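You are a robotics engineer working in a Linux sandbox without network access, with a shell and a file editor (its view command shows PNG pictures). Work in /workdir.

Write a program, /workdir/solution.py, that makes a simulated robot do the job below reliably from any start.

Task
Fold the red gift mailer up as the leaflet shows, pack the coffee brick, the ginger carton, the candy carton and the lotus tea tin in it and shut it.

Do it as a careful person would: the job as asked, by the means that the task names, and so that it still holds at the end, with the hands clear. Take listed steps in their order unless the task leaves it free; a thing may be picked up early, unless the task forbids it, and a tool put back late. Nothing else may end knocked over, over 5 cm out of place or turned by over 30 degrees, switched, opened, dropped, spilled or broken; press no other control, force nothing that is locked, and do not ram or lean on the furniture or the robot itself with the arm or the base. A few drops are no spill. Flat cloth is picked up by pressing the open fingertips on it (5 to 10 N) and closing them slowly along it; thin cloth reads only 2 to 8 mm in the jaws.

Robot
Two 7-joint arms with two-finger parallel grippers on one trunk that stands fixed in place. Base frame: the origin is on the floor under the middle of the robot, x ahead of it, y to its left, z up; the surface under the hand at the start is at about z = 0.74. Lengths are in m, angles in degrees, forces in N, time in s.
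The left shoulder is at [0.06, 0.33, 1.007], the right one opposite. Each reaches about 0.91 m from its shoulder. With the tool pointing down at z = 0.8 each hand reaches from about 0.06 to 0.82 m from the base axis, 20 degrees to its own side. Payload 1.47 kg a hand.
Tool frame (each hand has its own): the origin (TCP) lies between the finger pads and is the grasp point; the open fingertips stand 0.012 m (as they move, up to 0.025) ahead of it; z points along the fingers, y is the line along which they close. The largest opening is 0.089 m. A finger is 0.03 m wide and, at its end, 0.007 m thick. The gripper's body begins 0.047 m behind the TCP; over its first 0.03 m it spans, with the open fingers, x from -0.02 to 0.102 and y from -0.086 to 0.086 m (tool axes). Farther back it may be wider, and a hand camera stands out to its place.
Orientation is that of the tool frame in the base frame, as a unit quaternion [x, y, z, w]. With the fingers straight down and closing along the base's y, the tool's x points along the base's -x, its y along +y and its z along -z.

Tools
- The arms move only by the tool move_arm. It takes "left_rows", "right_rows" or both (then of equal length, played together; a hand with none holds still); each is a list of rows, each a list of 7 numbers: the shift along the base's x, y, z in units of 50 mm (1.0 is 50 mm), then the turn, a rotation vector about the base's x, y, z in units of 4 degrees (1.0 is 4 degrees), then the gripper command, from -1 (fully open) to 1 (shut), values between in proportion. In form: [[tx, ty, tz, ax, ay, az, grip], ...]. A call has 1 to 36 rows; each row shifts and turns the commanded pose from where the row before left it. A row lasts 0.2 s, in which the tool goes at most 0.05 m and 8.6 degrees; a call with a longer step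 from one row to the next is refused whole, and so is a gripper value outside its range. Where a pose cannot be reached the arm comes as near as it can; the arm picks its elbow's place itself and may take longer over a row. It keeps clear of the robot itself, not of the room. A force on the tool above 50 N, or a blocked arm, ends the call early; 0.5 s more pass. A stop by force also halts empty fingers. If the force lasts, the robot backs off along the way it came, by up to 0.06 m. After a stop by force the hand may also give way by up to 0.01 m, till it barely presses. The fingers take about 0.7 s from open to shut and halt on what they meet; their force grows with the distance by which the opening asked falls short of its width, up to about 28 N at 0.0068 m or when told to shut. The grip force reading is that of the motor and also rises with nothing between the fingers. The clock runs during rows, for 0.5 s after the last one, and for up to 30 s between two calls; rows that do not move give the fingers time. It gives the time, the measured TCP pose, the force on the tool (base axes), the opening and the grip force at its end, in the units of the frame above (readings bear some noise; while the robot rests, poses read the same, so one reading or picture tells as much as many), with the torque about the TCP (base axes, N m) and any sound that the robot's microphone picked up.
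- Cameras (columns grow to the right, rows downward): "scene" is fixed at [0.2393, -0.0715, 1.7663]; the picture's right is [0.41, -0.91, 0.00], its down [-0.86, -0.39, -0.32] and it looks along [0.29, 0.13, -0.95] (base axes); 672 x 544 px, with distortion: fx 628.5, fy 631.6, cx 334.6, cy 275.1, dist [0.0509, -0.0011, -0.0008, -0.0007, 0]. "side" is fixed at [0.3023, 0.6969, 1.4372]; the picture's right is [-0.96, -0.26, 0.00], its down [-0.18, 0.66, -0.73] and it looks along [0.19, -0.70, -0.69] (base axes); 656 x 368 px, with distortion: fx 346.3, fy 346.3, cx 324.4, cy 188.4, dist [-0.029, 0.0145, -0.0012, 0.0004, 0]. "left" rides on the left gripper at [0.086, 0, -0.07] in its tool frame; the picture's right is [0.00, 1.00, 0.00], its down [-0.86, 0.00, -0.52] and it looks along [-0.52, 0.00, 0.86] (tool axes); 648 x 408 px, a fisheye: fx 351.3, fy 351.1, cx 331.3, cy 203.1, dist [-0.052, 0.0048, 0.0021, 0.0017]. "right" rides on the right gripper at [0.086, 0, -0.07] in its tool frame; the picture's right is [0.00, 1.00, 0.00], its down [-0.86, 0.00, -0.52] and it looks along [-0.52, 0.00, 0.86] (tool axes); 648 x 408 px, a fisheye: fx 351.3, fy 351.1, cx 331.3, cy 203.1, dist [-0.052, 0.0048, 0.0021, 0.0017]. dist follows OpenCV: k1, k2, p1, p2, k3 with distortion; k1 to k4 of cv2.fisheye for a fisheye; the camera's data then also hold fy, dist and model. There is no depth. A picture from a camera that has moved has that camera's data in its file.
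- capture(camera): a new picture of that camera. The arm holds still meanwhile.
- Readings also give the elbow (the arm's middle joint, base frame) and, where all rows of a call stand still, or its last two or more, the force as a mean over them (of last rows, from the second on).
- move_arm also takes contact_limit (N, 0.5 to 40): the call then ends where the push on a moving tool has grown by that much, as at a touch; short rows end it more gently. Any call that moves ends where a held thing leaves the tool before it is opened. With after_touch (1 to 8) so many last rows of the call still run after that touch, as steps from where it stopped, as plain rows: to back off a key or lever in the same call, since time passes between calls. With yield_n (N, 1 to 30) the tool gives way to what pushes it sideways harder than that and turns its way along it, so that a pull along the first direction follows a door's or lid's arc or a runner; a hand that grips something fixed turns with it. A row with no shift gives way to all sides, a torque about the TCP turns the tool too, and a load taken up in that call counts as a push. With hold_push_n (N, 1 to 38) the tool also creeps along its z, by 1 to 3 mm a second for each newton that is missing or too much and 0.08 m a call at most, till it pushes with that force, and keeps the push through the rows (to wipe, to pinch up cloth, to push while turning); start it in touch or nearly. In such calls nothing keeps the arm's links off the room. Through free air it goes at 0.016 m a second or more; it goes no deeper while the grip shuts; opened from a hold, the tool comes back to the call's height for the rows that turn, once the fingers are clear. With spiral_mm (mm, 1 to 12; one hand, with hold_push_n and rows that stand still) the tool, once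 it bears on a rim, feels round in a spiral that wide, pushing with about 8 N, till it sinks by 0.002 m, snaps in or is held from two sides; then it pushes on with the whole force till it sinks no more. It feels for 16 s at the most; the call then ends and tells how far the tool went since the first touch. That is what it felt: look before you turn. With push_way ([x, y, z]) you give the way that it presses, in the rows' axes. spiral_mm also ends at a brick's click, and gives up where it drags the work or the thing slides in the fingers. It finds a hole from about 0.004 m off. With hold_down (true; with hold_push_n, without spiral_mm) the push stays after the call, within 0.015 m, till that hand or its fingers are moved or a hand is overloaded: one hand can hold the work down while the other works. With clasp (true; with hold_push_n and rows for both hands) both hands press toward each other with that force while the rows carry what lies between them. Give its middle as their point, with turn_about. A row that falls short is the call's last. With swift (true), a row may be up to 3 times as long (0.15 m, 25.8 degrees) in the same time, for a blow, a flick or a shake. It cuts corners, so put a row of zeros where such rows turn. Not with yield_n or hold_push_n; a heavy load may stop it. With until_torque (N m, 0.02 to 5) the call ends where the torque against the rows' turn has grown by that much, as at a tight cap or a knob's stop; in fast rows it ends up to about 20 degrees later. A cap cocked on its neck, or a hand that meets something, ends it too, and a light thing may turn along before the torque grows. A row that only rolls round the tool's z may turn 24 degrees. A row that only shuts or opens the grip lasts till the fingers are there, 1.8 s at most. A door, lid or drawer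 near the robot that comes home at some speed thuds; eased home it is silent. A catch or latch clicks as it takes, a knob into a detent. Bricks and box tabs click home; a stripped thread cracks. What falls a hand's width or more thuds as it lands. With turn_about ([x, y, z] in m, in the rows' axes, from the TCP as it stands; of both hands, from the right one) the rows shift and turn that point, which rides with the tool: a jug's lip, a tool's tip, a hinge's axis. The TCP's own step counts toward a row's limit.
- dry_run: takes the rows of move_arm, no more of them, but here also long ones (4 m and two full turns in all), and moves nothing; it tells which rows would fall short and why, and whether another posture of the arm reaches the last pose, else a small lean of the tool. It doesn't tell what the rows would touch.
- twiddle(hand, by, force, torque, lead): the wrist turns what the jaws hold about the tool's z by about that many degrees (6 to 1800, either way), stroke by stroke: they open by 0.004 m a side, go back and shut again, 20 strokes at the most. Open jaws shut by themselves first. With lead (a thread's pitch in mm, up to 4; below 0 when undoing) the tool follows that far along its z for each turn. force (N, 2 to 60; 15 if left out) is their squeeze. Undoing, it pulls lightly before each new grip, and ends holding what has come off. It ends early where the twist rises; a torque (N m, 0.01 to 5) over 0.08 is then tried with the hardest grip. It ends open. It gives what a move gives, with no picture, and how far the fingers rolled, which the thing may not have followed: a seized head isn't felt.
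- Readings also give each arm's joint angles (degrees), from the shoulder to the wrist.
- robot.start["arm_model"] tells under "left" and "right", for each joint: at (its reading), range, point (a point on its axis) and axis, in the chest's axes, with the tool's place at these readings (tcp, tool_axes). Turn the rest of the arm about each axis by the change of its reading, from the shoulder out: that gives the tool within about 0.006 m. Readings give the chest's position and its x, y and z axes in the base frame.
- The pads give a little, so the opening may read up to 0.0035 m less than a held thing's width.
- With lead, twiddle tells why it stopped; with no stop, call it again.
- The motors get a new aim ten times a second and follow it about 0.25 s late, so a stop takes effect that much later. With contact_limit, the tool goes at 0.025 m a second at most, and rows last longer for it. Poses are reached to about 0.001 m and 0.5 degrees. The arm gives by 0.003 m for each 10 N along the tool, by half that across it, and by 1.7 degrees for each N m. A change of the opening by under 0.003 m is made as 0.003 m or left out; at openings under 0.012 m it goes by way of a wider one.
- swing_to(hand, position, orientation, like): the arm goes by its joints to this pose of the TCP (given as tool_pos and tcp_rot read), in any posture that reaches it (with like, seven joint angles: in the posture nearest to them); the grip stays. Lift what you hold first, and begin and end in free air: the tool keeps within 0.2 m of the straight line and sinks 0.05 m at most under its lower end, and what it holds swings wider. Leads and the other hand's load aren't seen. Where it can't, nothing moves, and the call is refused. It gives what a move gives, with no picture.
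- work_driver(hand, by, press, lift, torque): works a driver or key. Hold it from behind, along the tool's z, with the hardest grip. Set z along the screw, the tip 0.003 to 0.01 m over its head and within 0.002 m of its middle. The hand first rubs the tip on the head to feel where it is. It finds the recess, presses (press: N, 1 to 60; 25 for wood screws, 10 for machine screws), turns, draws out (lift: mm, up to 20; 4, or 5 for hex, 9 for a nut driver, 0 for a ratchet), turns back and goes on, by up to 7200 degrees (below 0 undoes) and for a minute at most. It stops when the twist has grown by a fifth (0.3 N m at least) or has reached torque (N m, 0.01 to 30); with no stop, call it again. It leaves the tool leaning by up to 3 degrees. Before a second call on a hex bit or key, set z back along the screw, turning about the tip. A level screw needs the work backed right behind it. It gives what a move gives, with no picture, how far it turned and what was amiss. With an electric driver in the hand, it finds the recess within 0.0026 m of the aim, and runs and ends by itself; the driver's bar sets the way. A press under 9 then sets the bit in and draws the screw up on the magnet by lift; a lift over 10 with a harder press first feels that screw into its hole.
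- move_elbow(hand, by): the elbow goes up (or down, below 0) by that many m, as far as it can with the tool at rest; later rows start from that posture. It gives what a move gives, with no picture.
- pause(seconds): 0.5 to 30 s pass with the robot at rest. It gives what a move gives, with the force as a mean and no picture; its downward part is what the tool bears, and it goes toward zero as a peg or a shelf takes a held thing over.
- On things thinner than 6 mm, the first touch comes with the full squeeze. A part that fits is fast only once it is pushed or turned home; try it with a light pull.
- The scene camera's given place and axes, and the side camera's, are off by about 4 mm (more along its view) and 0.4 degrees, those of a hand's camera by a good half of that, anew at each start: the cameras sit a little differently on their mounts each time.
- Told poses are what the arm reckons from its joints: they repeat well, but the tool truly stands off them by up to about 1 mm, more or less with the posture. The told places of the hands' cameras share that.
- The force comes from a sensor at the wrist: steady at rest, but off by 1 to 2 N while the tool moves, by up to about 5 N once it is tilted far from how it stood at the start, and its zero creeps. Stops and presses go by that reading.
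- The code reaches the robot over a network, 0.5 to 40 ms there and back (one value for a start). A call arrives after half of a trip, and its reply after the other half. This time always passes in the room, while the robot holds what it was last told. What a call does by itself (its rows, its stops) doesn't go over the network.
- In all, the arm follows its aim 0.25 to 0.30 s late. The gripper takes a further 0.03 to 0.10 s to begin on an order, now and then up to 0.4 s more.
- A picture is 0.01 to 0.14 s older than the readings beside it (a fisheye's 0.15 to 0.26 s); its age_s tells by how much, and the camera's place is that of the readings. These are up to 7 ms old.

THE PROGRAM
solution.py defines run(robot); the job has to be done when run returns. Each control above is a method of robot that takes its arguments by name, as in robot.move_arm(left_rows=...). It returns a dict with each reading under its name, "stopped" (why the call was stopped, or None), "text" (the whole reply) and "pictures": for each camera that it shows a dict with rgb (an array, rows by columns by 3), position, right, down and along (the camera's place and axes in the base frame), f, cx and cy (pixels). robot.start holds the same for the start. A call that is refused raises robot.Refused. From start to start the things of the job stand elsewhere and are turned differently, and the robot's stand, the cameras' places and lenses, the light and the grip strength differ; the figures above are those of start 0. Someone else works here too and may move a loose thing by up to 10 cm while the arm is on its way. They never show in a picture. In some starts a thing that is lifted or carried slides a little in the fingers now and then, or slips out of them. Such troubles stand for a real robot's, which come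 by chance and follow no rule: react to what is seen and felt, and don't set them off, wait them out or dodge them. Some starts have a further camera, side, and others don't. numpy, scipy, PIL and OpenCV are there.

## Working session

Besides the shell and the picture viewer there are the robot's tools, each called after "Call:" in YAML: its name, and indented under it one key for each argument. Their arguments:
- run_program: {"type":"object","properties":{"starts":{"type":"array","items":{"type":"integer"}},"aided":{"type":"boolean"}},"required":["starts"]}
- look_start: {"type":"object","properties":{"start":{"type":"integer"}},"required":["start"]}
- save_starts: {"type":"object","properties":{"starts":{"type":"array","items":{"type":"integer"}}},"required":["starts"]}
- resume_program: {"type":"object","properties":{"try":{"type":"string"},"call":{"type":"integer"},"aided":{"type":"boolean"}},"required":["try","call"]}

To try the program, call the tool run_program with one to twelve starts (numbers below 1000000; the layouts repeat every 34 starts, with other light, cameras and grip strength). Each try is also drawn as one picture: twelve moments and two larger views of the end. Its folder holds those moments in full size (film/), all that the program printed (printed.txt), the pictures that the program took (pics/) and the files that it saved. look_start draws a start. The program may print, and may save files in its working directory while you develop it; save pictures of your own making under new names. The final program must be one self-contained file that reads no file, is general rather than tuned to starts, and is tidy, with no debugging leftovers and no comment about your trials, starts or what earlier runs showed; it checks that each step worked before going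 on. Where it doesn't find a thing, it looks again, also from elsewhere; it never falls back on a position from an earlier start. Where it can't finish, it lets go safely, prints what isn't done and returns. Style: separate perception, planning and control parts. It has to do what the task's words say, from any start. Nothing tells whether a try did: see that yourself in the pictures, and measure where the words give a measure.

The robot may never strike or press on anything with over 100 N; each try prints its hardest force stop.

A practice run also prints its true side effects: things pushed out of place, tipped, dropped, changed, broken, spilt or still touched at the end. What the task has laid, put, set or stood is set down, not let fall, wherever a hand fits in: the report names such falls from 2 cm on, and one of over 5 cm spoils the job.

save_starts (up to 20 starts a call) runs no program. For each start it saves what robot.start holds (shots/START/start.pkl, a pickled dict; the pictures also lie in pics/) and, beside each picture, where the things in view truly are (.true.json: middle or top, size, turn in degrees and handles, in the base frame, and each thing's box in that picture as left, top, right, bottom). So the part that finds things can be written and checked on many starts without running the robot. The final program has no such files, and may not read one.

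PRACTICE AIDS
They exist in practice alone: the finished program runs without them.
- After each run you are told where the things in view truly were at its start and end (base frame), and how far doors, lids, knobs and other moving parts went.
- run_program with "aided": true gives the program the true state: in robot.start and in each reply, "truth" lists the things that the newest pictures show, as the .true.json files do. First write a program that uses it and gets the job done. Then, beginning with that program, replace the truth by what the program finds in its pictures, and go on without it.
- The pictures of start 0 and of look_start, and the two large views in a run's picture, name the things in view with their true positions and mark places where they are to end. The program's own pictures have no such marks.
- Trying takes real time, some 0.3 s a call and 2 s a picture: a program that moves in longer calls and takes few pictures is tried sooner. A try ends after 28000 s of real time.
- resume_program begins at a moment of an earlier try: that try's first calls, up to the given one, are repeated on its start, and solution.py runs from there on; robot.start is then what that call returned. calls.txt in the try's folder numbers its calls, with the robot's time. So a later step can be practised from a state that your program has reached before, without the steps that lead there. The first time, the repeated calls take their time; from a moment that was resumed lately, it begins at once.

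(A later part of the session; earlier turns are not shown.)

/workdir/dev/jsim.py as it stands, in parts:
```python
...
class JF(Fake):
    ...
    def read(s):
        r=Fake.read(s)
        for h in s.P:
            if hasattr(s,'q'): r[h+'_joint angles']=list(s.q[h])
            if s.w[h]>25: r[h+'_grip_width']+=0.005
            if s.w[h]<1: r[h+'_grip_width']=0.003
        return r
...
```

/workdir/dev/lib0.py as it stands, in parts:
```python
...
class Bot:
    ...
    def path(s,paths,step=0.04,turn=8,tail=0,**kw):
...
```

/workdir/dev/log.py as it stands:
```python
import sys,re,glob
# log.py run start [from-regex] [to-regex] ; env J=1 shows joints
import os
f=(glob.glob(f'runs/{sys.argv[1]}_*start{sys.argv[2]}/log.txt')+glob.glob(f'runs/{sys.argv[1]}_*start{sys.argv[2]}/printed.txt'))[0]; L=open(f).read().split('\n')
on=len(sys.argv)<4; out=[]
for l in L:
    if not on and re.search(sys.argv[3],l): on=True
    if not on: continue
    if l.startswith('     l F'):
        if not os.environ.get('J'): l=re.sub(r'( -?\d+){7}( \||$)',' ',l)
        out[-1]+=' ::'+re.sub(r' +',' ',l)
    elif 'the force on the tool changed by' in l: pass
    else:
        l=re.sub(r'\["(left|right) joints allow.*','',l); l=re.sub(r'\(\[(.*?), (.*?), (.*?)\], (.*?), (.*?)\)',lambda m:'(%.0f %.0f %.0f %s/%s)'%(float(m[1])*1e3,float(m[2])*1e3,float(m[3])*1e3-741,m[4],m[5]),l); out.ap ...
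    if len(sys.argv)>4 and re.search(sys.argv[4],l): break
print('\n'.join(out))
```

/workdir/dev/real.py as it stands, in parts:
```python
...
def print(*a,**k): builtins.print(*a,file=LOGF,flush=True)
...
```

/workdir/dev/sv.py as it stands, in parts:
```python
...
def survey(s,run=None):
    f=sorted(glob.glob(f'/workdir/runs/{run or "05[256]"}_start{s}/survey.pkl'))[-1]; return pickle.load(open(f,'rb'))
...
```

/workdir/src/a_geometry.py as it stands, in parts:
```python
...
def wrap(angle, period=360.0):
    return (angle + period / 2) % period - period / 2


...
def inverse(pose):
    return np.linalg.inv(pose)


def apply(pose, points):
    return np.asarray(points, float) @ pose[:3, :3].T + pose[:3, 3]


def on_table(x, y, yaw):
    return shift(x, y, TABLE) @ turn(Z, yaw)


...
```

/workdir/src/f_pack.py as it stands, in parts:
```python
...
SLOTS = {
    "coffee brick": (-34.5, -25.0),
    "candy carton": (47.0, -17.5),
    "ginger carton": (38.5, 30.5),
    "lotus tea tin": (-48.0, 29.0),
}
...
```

View /workdir/view/c.png

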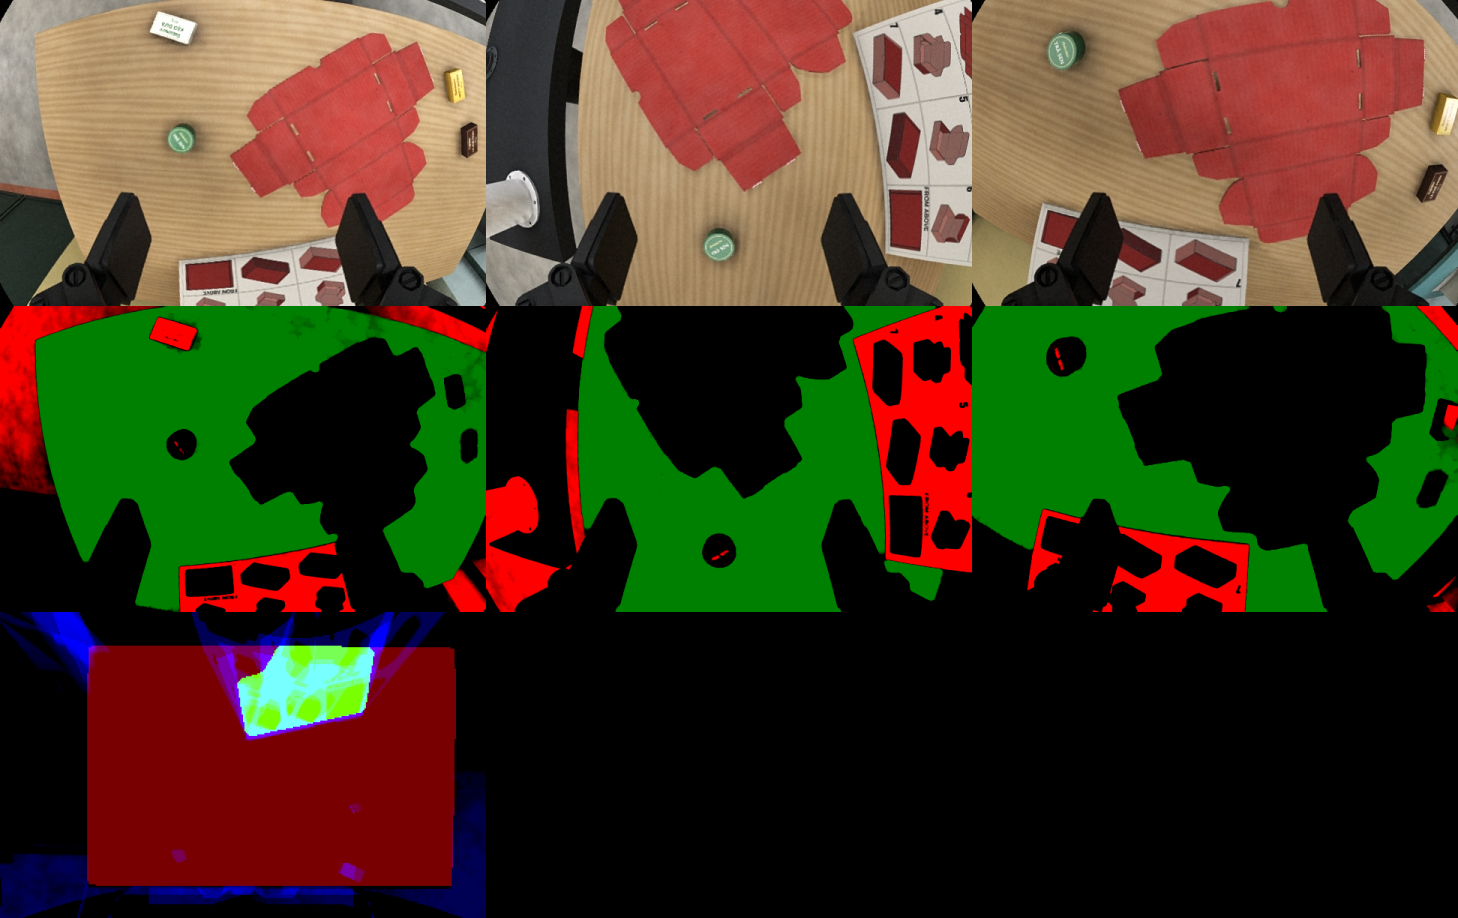

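```bash
cd /workdir && python - <<'EOF'
import sys; sys.path.insert(0,'dev')
from kin import *
import kin,sv
np.set_printoptions(precision=1,suppress=True)
for s in (3,7,17,30,48):
    S=sv.survey(s,'056'); T={}
    for o in S[:-3]: T.update(o['truth'])
    m=T['red gift mailer']; b=on_table(m['centre'][0]*1e3,m['centre'][1]*1e3,m['yaw'])
    print(s,[(n[:3],(apply(inverse(b),np.array(T[n]['centre'])*1e3)[:2]-SLOTS[n]).round(1).tolist(),round(wrap(T[n]['yaw']-m['yaw'],180)) if 'tin' not in n else '') for n in SLOTS])
print(T['coffee brick'])
EOF
grep -h ">>" runs/05[46]_start*/printed.txt | grep -v "changed by as much" | sed 's/^ *>> [0-9.]* //; s/row [0-9]*/row N/' | cut -c1-110 | sort | uniq -c | sort -rn | head -20; python dev/log.py 054 21 "tray" "put coffee" | cut -c1-150;  python dev/log.py 056 3 "tray" "put candy" | cut -c1-100
```

```text
3 [('cof', [0.5, 1.0], 0), ('can', [0.0, 0.5], 0), ('gin', [0.5, -0.5], 0), ('lot', [1.0, -1.0], '')]
7 [('cof', [0.4, -2.2], -1), ('can', [-2.4, 0.0], 0), ('gin', [1.5, -2.1], 0), ('lot', [0.0, -1.7], '')]
17 [('cof', [-0.5, 1.0], 0), ('can', [-2.0, 0.5], 0), ('gin', [0.5, 0.5], 0), ('lot', [0.0, 0.0], '')]
30 [('cof', [-0.6, -1.2], 0), ('can', [-0.4, 1.1], 0), ('gin', [0.5, -2.1], 0), ('lot', [-0.1, 0.3], '')]
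48 [('cof', [0.9, 0.4], 0), ('can', [-0.7, 0.3], 0), ('gin', [-1.0, 0.2], 0), ('lot', [0.5, 0.2], '')]
{'name': 'coffee brick', 'centre': [0.466, 0.036, 0.756], 'size': [0.078, 0.048, 0.026], 'yaw': -91.0, 'tilt': 0, 'foot_top_z': [0.743, 0.769]}
     18 heard: click, click
      9 stopped in row N (right hand): the held thing left the tool; the commanded pose is now the measured one
      3 stopped in row N (left hand): the held thing left the tool; the commanded pose is now the measured one
      1 the right forearm leant on something, up to 63 N / hardest press of base, trunk or arm so far: 53 N / stops so
      1 the right forearm leant on something, up to 47 N / stops so far: 1 / stopped in row N (right hand): the arm wa
      1 right hand out of reach, approached as far as the arm can: row N (row 2: the arm is stretched; short by 0.024 
      1 right hand out of reach, approached as far as the arm can: row N (row 1: the arm is stretched; short by 0.022 
      1 right hand out of reach, approached as far as the arm can: row N (row 1: joint 1, 7 at its end (1 is at the sh
      1 right hand out of reach, approached as far as the arm can: row N (row 14: joint 1, 7 at its end (1 is at the s
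      1 left hand out of reach, approached as far as the arm can: row N (row 4: joint 3, 7 at its end (1 is at the sho
      1 left hand out of reach, approached as far as the arm can: row N (row 1: joint 3, 7 at its end (1 is at the sho
[tray] t 360.8 (489 2 0 -90.0/0) L=-11 Ro=90 Rt=91 Ri=88 Lo=90 Lt=93 Li=86 :: l F[0.6 0.4 0.8] w0.0 r F[ 0.3 -0.1 0.1] w29.5 
 see coffee brick [390.3 306.2 -90. ] err [ 0.3 0.2 -0. ] n 31 0.79 like 0.76
[gripped coffee brick] t 369.8 (489 2 0 -90.0/0) Ro=90 Rt=91 Ri=88 Lo=90 Lt=93 Li=86 lf=90 :: l F[0. 1. 0.2] w78.0 r F[ 0.6 -0.3 0.4] w29.5 
[gate coffee brick] t 372.2 (489 2 0 -90.0/0) F=89 Ro=90 Rt=91 Ri=88 Lo=90 Lt=93 Li=86 lf=90 :: l F[-0.1 1.1 -0.4] w78.0 r F[ 0.5 -0.1 0.5] w29.5 
 see mailer [488. 0.7 -90.4] err [-1. -1.3 -0.4] L=-10(?) n 346 0.93
[over coffee brick] t 375.6 (489 2 0 -90.0/0) F=89 B=89 L=-11 Ro=90 Rt=91 Ri=88 Lo=90 Lt=93 Li=86 :: l F[-0.3 0.8 -0.8] w78.0 r F[ 0.8 -0.1 0.2] w29.5
set down at [-0.6 0.3 -0.5] [0. 0.6 0. ]
[put coffee brick] t 381.4 (489 2 0 -90.0/0) F=89 B=89 L=-11 Rt=91 Ri=88 Lo=90 Lt=93 Li=86
[tray] t 412.2 (490 -4 0 -90.0/0) L=-11 Ro=90 Rt=92 Ri=88 Lo=90 Lt=93 Li=86 :: l F[-0.4 0.4 0.3] w0.
 see coffee brick [389.5 304.7 -89.3] err [-0.5 -0.3 0.7] n 32 0.78 like 0.84
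[gripped coffee brick] t 423.1 (490 -4 0 -90.0/0) Ro=90 Rt=92 Ri=88 Lo=90 Lt=93 Li=86 lf=90 :: l F[-
[gate coffee brick] t 425.2 (490 -4 0 -90.0/0) F=89 Ro=90 Rt=92 Ri=88 Lo=90 Lt=93 Li=86 lf=90 :: l F
 see mailer [491. -4. -89.8] err [ 1. -0. 0.2] L=-10(?) n 368 0.82
[over coffee brick] t 428.6 (490 -4 0 -90.0/0) F=89 B=89 L=-11 Ro=90 Rt=92 Ri=88 Lo=90 Lt=93 Li=86 :
set down at [-0.7 -0.4 -1.1] [-0.3 -0.1 0.4]
[put coffee brick] t 434.2 (491 -4 0 -90.0/0) F=89 B=89 L=-11 Rt=92 Ri=88 Lo=90 Lt=93 Li=86 :: l F[0
 see candy carton [ 464.8 -485.1 3.3] err [0.8 0.9 0.3] n 29 0.81 like 0.95
[gripped candy carton] t 446.5 (491 -4 0 -90.0/0) F=89 B=89 L=-11 Ro=90 Rt=92 Lo=90 Lt=93 Li=86 :: l
 >> 448.6 stopped in row 9 (right hand): the held thing left the tool; the commanded pose is now the
 see candy carton [ 460.7 -431.1 -19.1] err [ 2.7 -0.1 0.9] n 33 0.87 like 0.90
 see candy carton [ 459.5 -430.2 -18.9] err [1.5 0.8 1.1] n 33 0.80 like 0.94
[gripped candy carton] t 464.3 (491 -4 0 -90.0/0) F=89 L=-11 Ro=90 Rt=92 Ri=88 Lo=90 Lt=93 Li=86 :: 
 >> 465.6 stopped in row 5 (right hand): the held thing left the tool; the commanded pose is now the
 see candy carton [ 459.1 -433.2 -19.7] err [-0.9 -2.2 -0.7] n 42 0.79 like 0.99
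 see candy carton [ 460.4 -430. -18.5] err [0.4 1. 0.5] n 33 0.85 like 0.91
[gripped candy carton] t 481.1 (491 -4 0 -90.0/0) F=89 L=-11 Ro=90 Rt=92 Ri=88 Lo=90 Lt=93 Li=86 :: 
[gate candy carton] t 484.4 (491 -4 0 -90.0/0) F=89 B=89 Ro=90 Rt=92 Ri=88 Lo=90 Lt=93 Li=86 :: l F[
 see mailer [491.1 -5.7 -89.9] err [ 0.1 -1.7 0.1] L=-10(?) n 371 0.86
[over candy carton] t 487.8 (491 -4 0 -90.0/0) F=89 B=89 L=-11 Ro=90 Rt=92 Ri=88 Lt=93 Li=86 rb=90 :
set down at [ 0.9 -0.2 -0.6] [-0.1 0. 0.7]
[put candy carton] t 493.2 (491 -4 0 -90.0/0) F=89 B=89 L=-11 Ro=90 Rt=92 Ri=88 rf=90 rb=90
```

```bash
cd /workdir && python - <<'EOF'
import glob,cv2,numpy as np,re
ims=[]
for s in (3,48):
    calls=open(f'runs/056_start{s}/calls.txt').read()
    fs=sorted(glob.glob(f'runs/056_start{s}/pics/*_left.png')+glob.glob(f'runs/056_start{s}/pics/*_right.png'))
    print(s,[f.split('/')[-1][:-4] for f in fs][-32:])
    if s==48: F=fs
ims=[cv2.resize(cv2.imread(f),(432,272)) for f in F[-28:-4]]
sel=[2,4,5,8,10,11,14,16,17,20,22,23]
ims=[ims[i] for i in sel]
cv2.imwrite('view/c.png',np.vstack([np.hstack(ims[i:i+3]) for i in range(0,len(ims),3)]))
EOF
```

```text
3 ['425_right', '430_right', '437_right', '441_right', '443_right', '444_left', '447_right', '452_right', '458_left', '462_left', '464_left', '465_right', '468_left', '473_left', '479_right', '483_right', '489_right', '495_right', '499_right', '501_right', '502_left', '508_right', '514_right', '518_right', '520_right', '521_left', '524_right', '529_right', '534_left', '535_right', '605_left', '606_right']
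48 ['297_left', '298_right', '362_left', '363_right', '371_left', '375_left', '377_left', '378_right', '381_left', '386_left', '392_right', '397_right', '399_right', '400_left', '403_right', '408_right', '414_left', '418_left', '421_left', '422_right', '425_left', '430_left', '436_right', '440_right', '443_right', '444_left', '447_right', '452_right', '457_left', '458_right', '528_left', '529_right']
```

View /workdir/view/c.png

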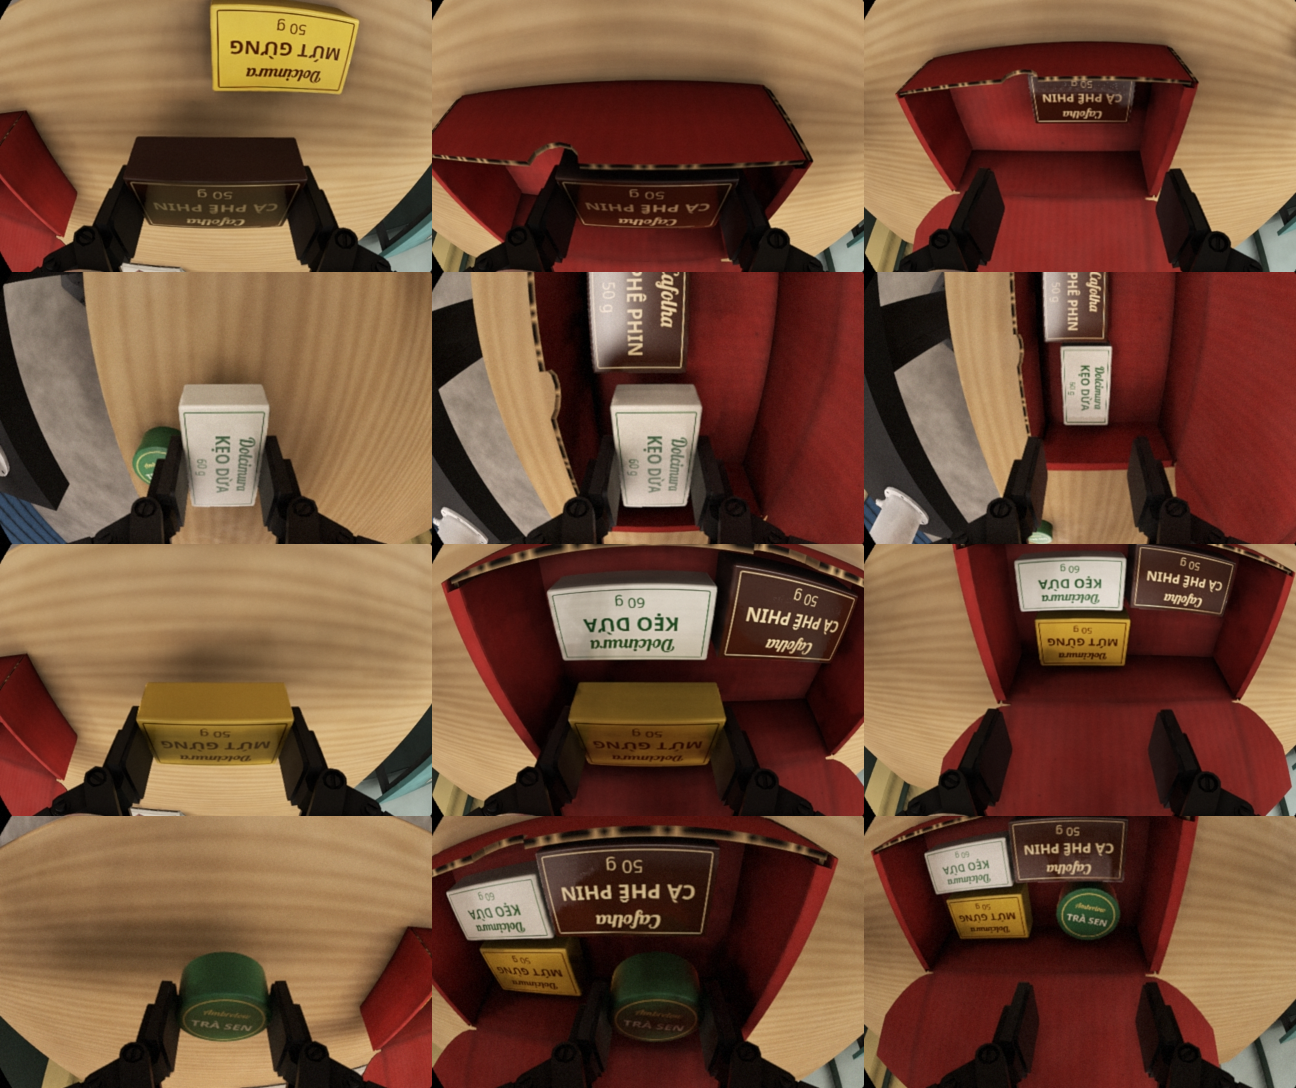

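```bash
cd /workdir; ls; wc -l src/*; cat src/a_geometry.py
```

```text
__pycache__
dev
old
pics
runs
shots
solution.py
src
start0
view
  197 src/a_geometry.py
  448 src/b_vision.py
  154 src/c_control.py
  180 src/d_goods.py
  121 src/e_blank.py
  341 src/f_fold.py
   62 src/f_pack.py
  124 src/g_lid.py
 1627 total
"""Fold the red gift mailer, pack the four goods in it and shut it.

Lengths are in mm and angles in degrees; poses are 4 x 4 matrices in the base frame.
"""
import cv2
import numpy as np
from scipy import ndimage
from scipy.spatial.transform import Rotation

# ======================================================================================
# Geometry
# ======================================================================================

X, Y, Z = np.eye(3)
TABLE = 740.0
LEFT, RIGHT = -1, 1
SIDES = (LEFT, RIGHT)
NAME = {LEFT: "left", RIGHT: "right"}


class Trouble(Exception):
    """A step did not work."""


class Slipped(Trouble):
    """A thing left the fingers that carried it."""


def sin(angle):
    return np.sin(np.radians(angle))


def cos(angle):
    return np.cos(np.radians(angle))


def wrap(angle, period=360.0):
    return (angle + period / 2) % period - period / 2


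def unit(vector):
    vector = np.asarray(vector, float)
    return vector / np.linalg.norm(vector)


def shift(x=0.0, y=0.0, z=0.0):
    pose = np.eye(4)
    pose[:3, 3] = x, y, z
    return pose


def turn(axis, angle, through=(0, 0, 0)):
    pose = np.eye(4)
    pose[:3, :3] = cv2.Rodrigues(unit(axis) * np.radians(angle))[0]
    pose[:3, 3] = through - pose[:3, :3] @ through
    return pose


def inverse(pose):
    return np.linalg.inv(pose)


def apply(pose, points):
    return np.asarray(points, float) @ pose[:3, :3].T + pose[:3, 3]


def on_table(x, y, yaw):
    return shift(x, y, TABLE) @ turn(Z, yaw)


def yaw_of(pose):
    return np.degrees(np.arctan2(pose[1, 0], pose[0, 0]))


def rotation_between(start, end):
    return np.degrees(Rotation.from_matrix(end[:3, :3] @ start[:3, :3].T).as_rotvec())


def blend(start, end, share):
    pose = np.eye(4)
    pose[:3, :3] = Rotation.from_rotvec(np.radians(rotation_between(start, end)) * share).as_matrix() @ start[:3, :3]
    pose[:3, 3] = start[:3, 3] + share * (end[:3, 3] - start[:3, 3])
    return pose


def apart(first, second):
    """How far two poses are apart, a degree counting as 3 mm."""
    return np.linalg.norm(first[:3, 3] - second[:3, 3]) + 3 * np.linalg.norm(rotation_between(first, second))


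def steps(start, end, size):
    """Evenly spaced values after start up to end, at most size apart."""
    return np.linspace(start, end, int(np.ceil(abs(end - start) / size)) + 1)[1:]


# The mailer's frame lies on the table under the middle of its floor, with y toward the lid.
CARD = 2.7
MID = CARD / 2
WALL_Y, WALL_HEIGHT = 60.5, 59.1
EAR_X, EAR_LENGTH = 100.0, 56.5
SIDE_X, STRIP, INNER_HEIGHT = 103.3, 6.8, 57.3
LID_Y, TUCK_Y, WING_X = 119.6, 237.2, 91.8
CHAIN_END = SIDE_X + WALL_HEIGHT + STRIP + INNER_HEIGHT


def _panels():
    """Each panel's parent, a point on its crease, the crease's axis and its flat outline."""
    def band(x0, x1, y0, y1):
        return [(x0, y0), (x1, y0), (x1, y1), (x0, y1)]

    ear = [(100, 64), (154, 64), (156.5, 66), (156.5, 101), (131, 114.5), (100, 117)]
    wing = [(91.8, 122), (103, 124), (118, 137), (132, 156), (142, 172), (142, 212), (91.8, 230)]
    tuck = [(87, TUCK_Y), (87, 269), (82, 283), (67, 289.5)]
    top = SIDE_X + WALL_HEIGHT
    inner = [(top + STRIP, -57.5), (CHAIN_END, -54.5), (CHAIN_END, 54.5), (top + STRIP, 57.5)]
    panels = {
        "floor": (None, None, None, band(-SIDE_X, SIDE_X, -WALL_Y, WALL_Y)),
        "front": ("floor", (0, -WALL_Y), -X, band(-EAR_X, EAR_X, -119, -WALL_Y)),
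        "back": ("floor", (0, WALL_Y), X, band(-EAR_X, EAR_X, WALL_Y, LID_Y)),
        "lid": ("back", (0, LID_Y), X, band(-WING_X, WING_X, LID_Y, TUCK_Y)),
        "tuck": ("lid", (0, TUCK_Y), X, tuck + [(-x, y) for x, y in tuck[::-1]]),
    }
    for side in SIDES:
        for name, parent, x, outline in (
                ("outer", "floor", SIDE_X, band(SIDE_X, top, -61.5, 61.5)),
                ("strip", ("outer", side), top, band(top, top + STRIP, -57.5, 57.5)),
                ("inner", ("strip", side), top + STRIP, inner),
                ("front ear", "front", EAR_X, [(x, -y) for x, y in ear]),
                ("back ear", "back", EAR_X, ear),
                ("wing", "lid", WING_X, wing)):
            panels[name, side] = (parent, (side * x, 0), -side * Y, [(side * u, v) for u, v in outline])
    return panels


PANELS = _panels()


def folded(panel, angles):
    """Where a panel of the flat blank goes when the creases stand at these angles."""
    parent, point, axis, _ = PANELS[panel]
    if parent is None:
        return np.eye(4)
    return folded(parent, angles) @ turn(axis, angles.get(panel, 0.0), np.array([*point, MID]))


def tipped(box, height, angle):
    """The mailer lifted by its front crease, with the floor sloping up toward the back by an angle."""
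    return raised(box, height) @ turn(X, angle, np.array([0, -WALL_Y, MID]))


GOODS = {
    "coffee brick": (78.0, 48.0, 26.0),
    "ginger carton": (70.0, 44.0, 24.0),
    "candy carton": (74.0, 40.0, 22.0),
    "lotus tea tin": (50.0, 50.0, 26.0),
}

FULL_GAP = 88.8


def finger_reach(gap):
    """How far the fingertips stand ahead of the TCP at this opening."""
    return np.sqrt(55.0 ** 2 - (gap / 2 - 9) ** 2) - 29.65


def tool(point, along, camera, gap=0.0, offset=(0.0, 0.0)):
    """The tool pose whose fingers run along a direction, with the hand's camera toward another.

    The given point is where the fingertips' middle goes, or the spot at an offset from it.
    """
    z = unit(along)
    x = unit(np.asarray(camera, float) - z * np.dot(camera, z))
    pose = shift(*point)
    pose[:3, :3] = np.stack([x, np.cross(z, x), z], axis=1)
    return pose @ shift(-offset[0], -offset[1], -finger_reach(gap))


def leaning(toward_x=0.0, toward_y=0.0):
    """The fingers' direction for a hand whose body leans by these angles."""
    return -(turn(X, -toward_y) @ turn(Y, toward_x))[:3, 2]


def bearing(pose, side):
    """Where a hand's camera points: 0 toward the robot, 90 toward the other hand, 180 ahead."""
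    return wrap(np.degrees(np.arctan2(side * pose[1, 0], -pose[0, 0])) - 135) + 135


def moved_to(pose, point):
    return shift(*np.subtract(point, pose[:3, 3])) @ pose


def backed(pose, distance):
    return pose @ shift(z=-distance)


def raised(pose, height):
    return shift(z=height) @ pose
```

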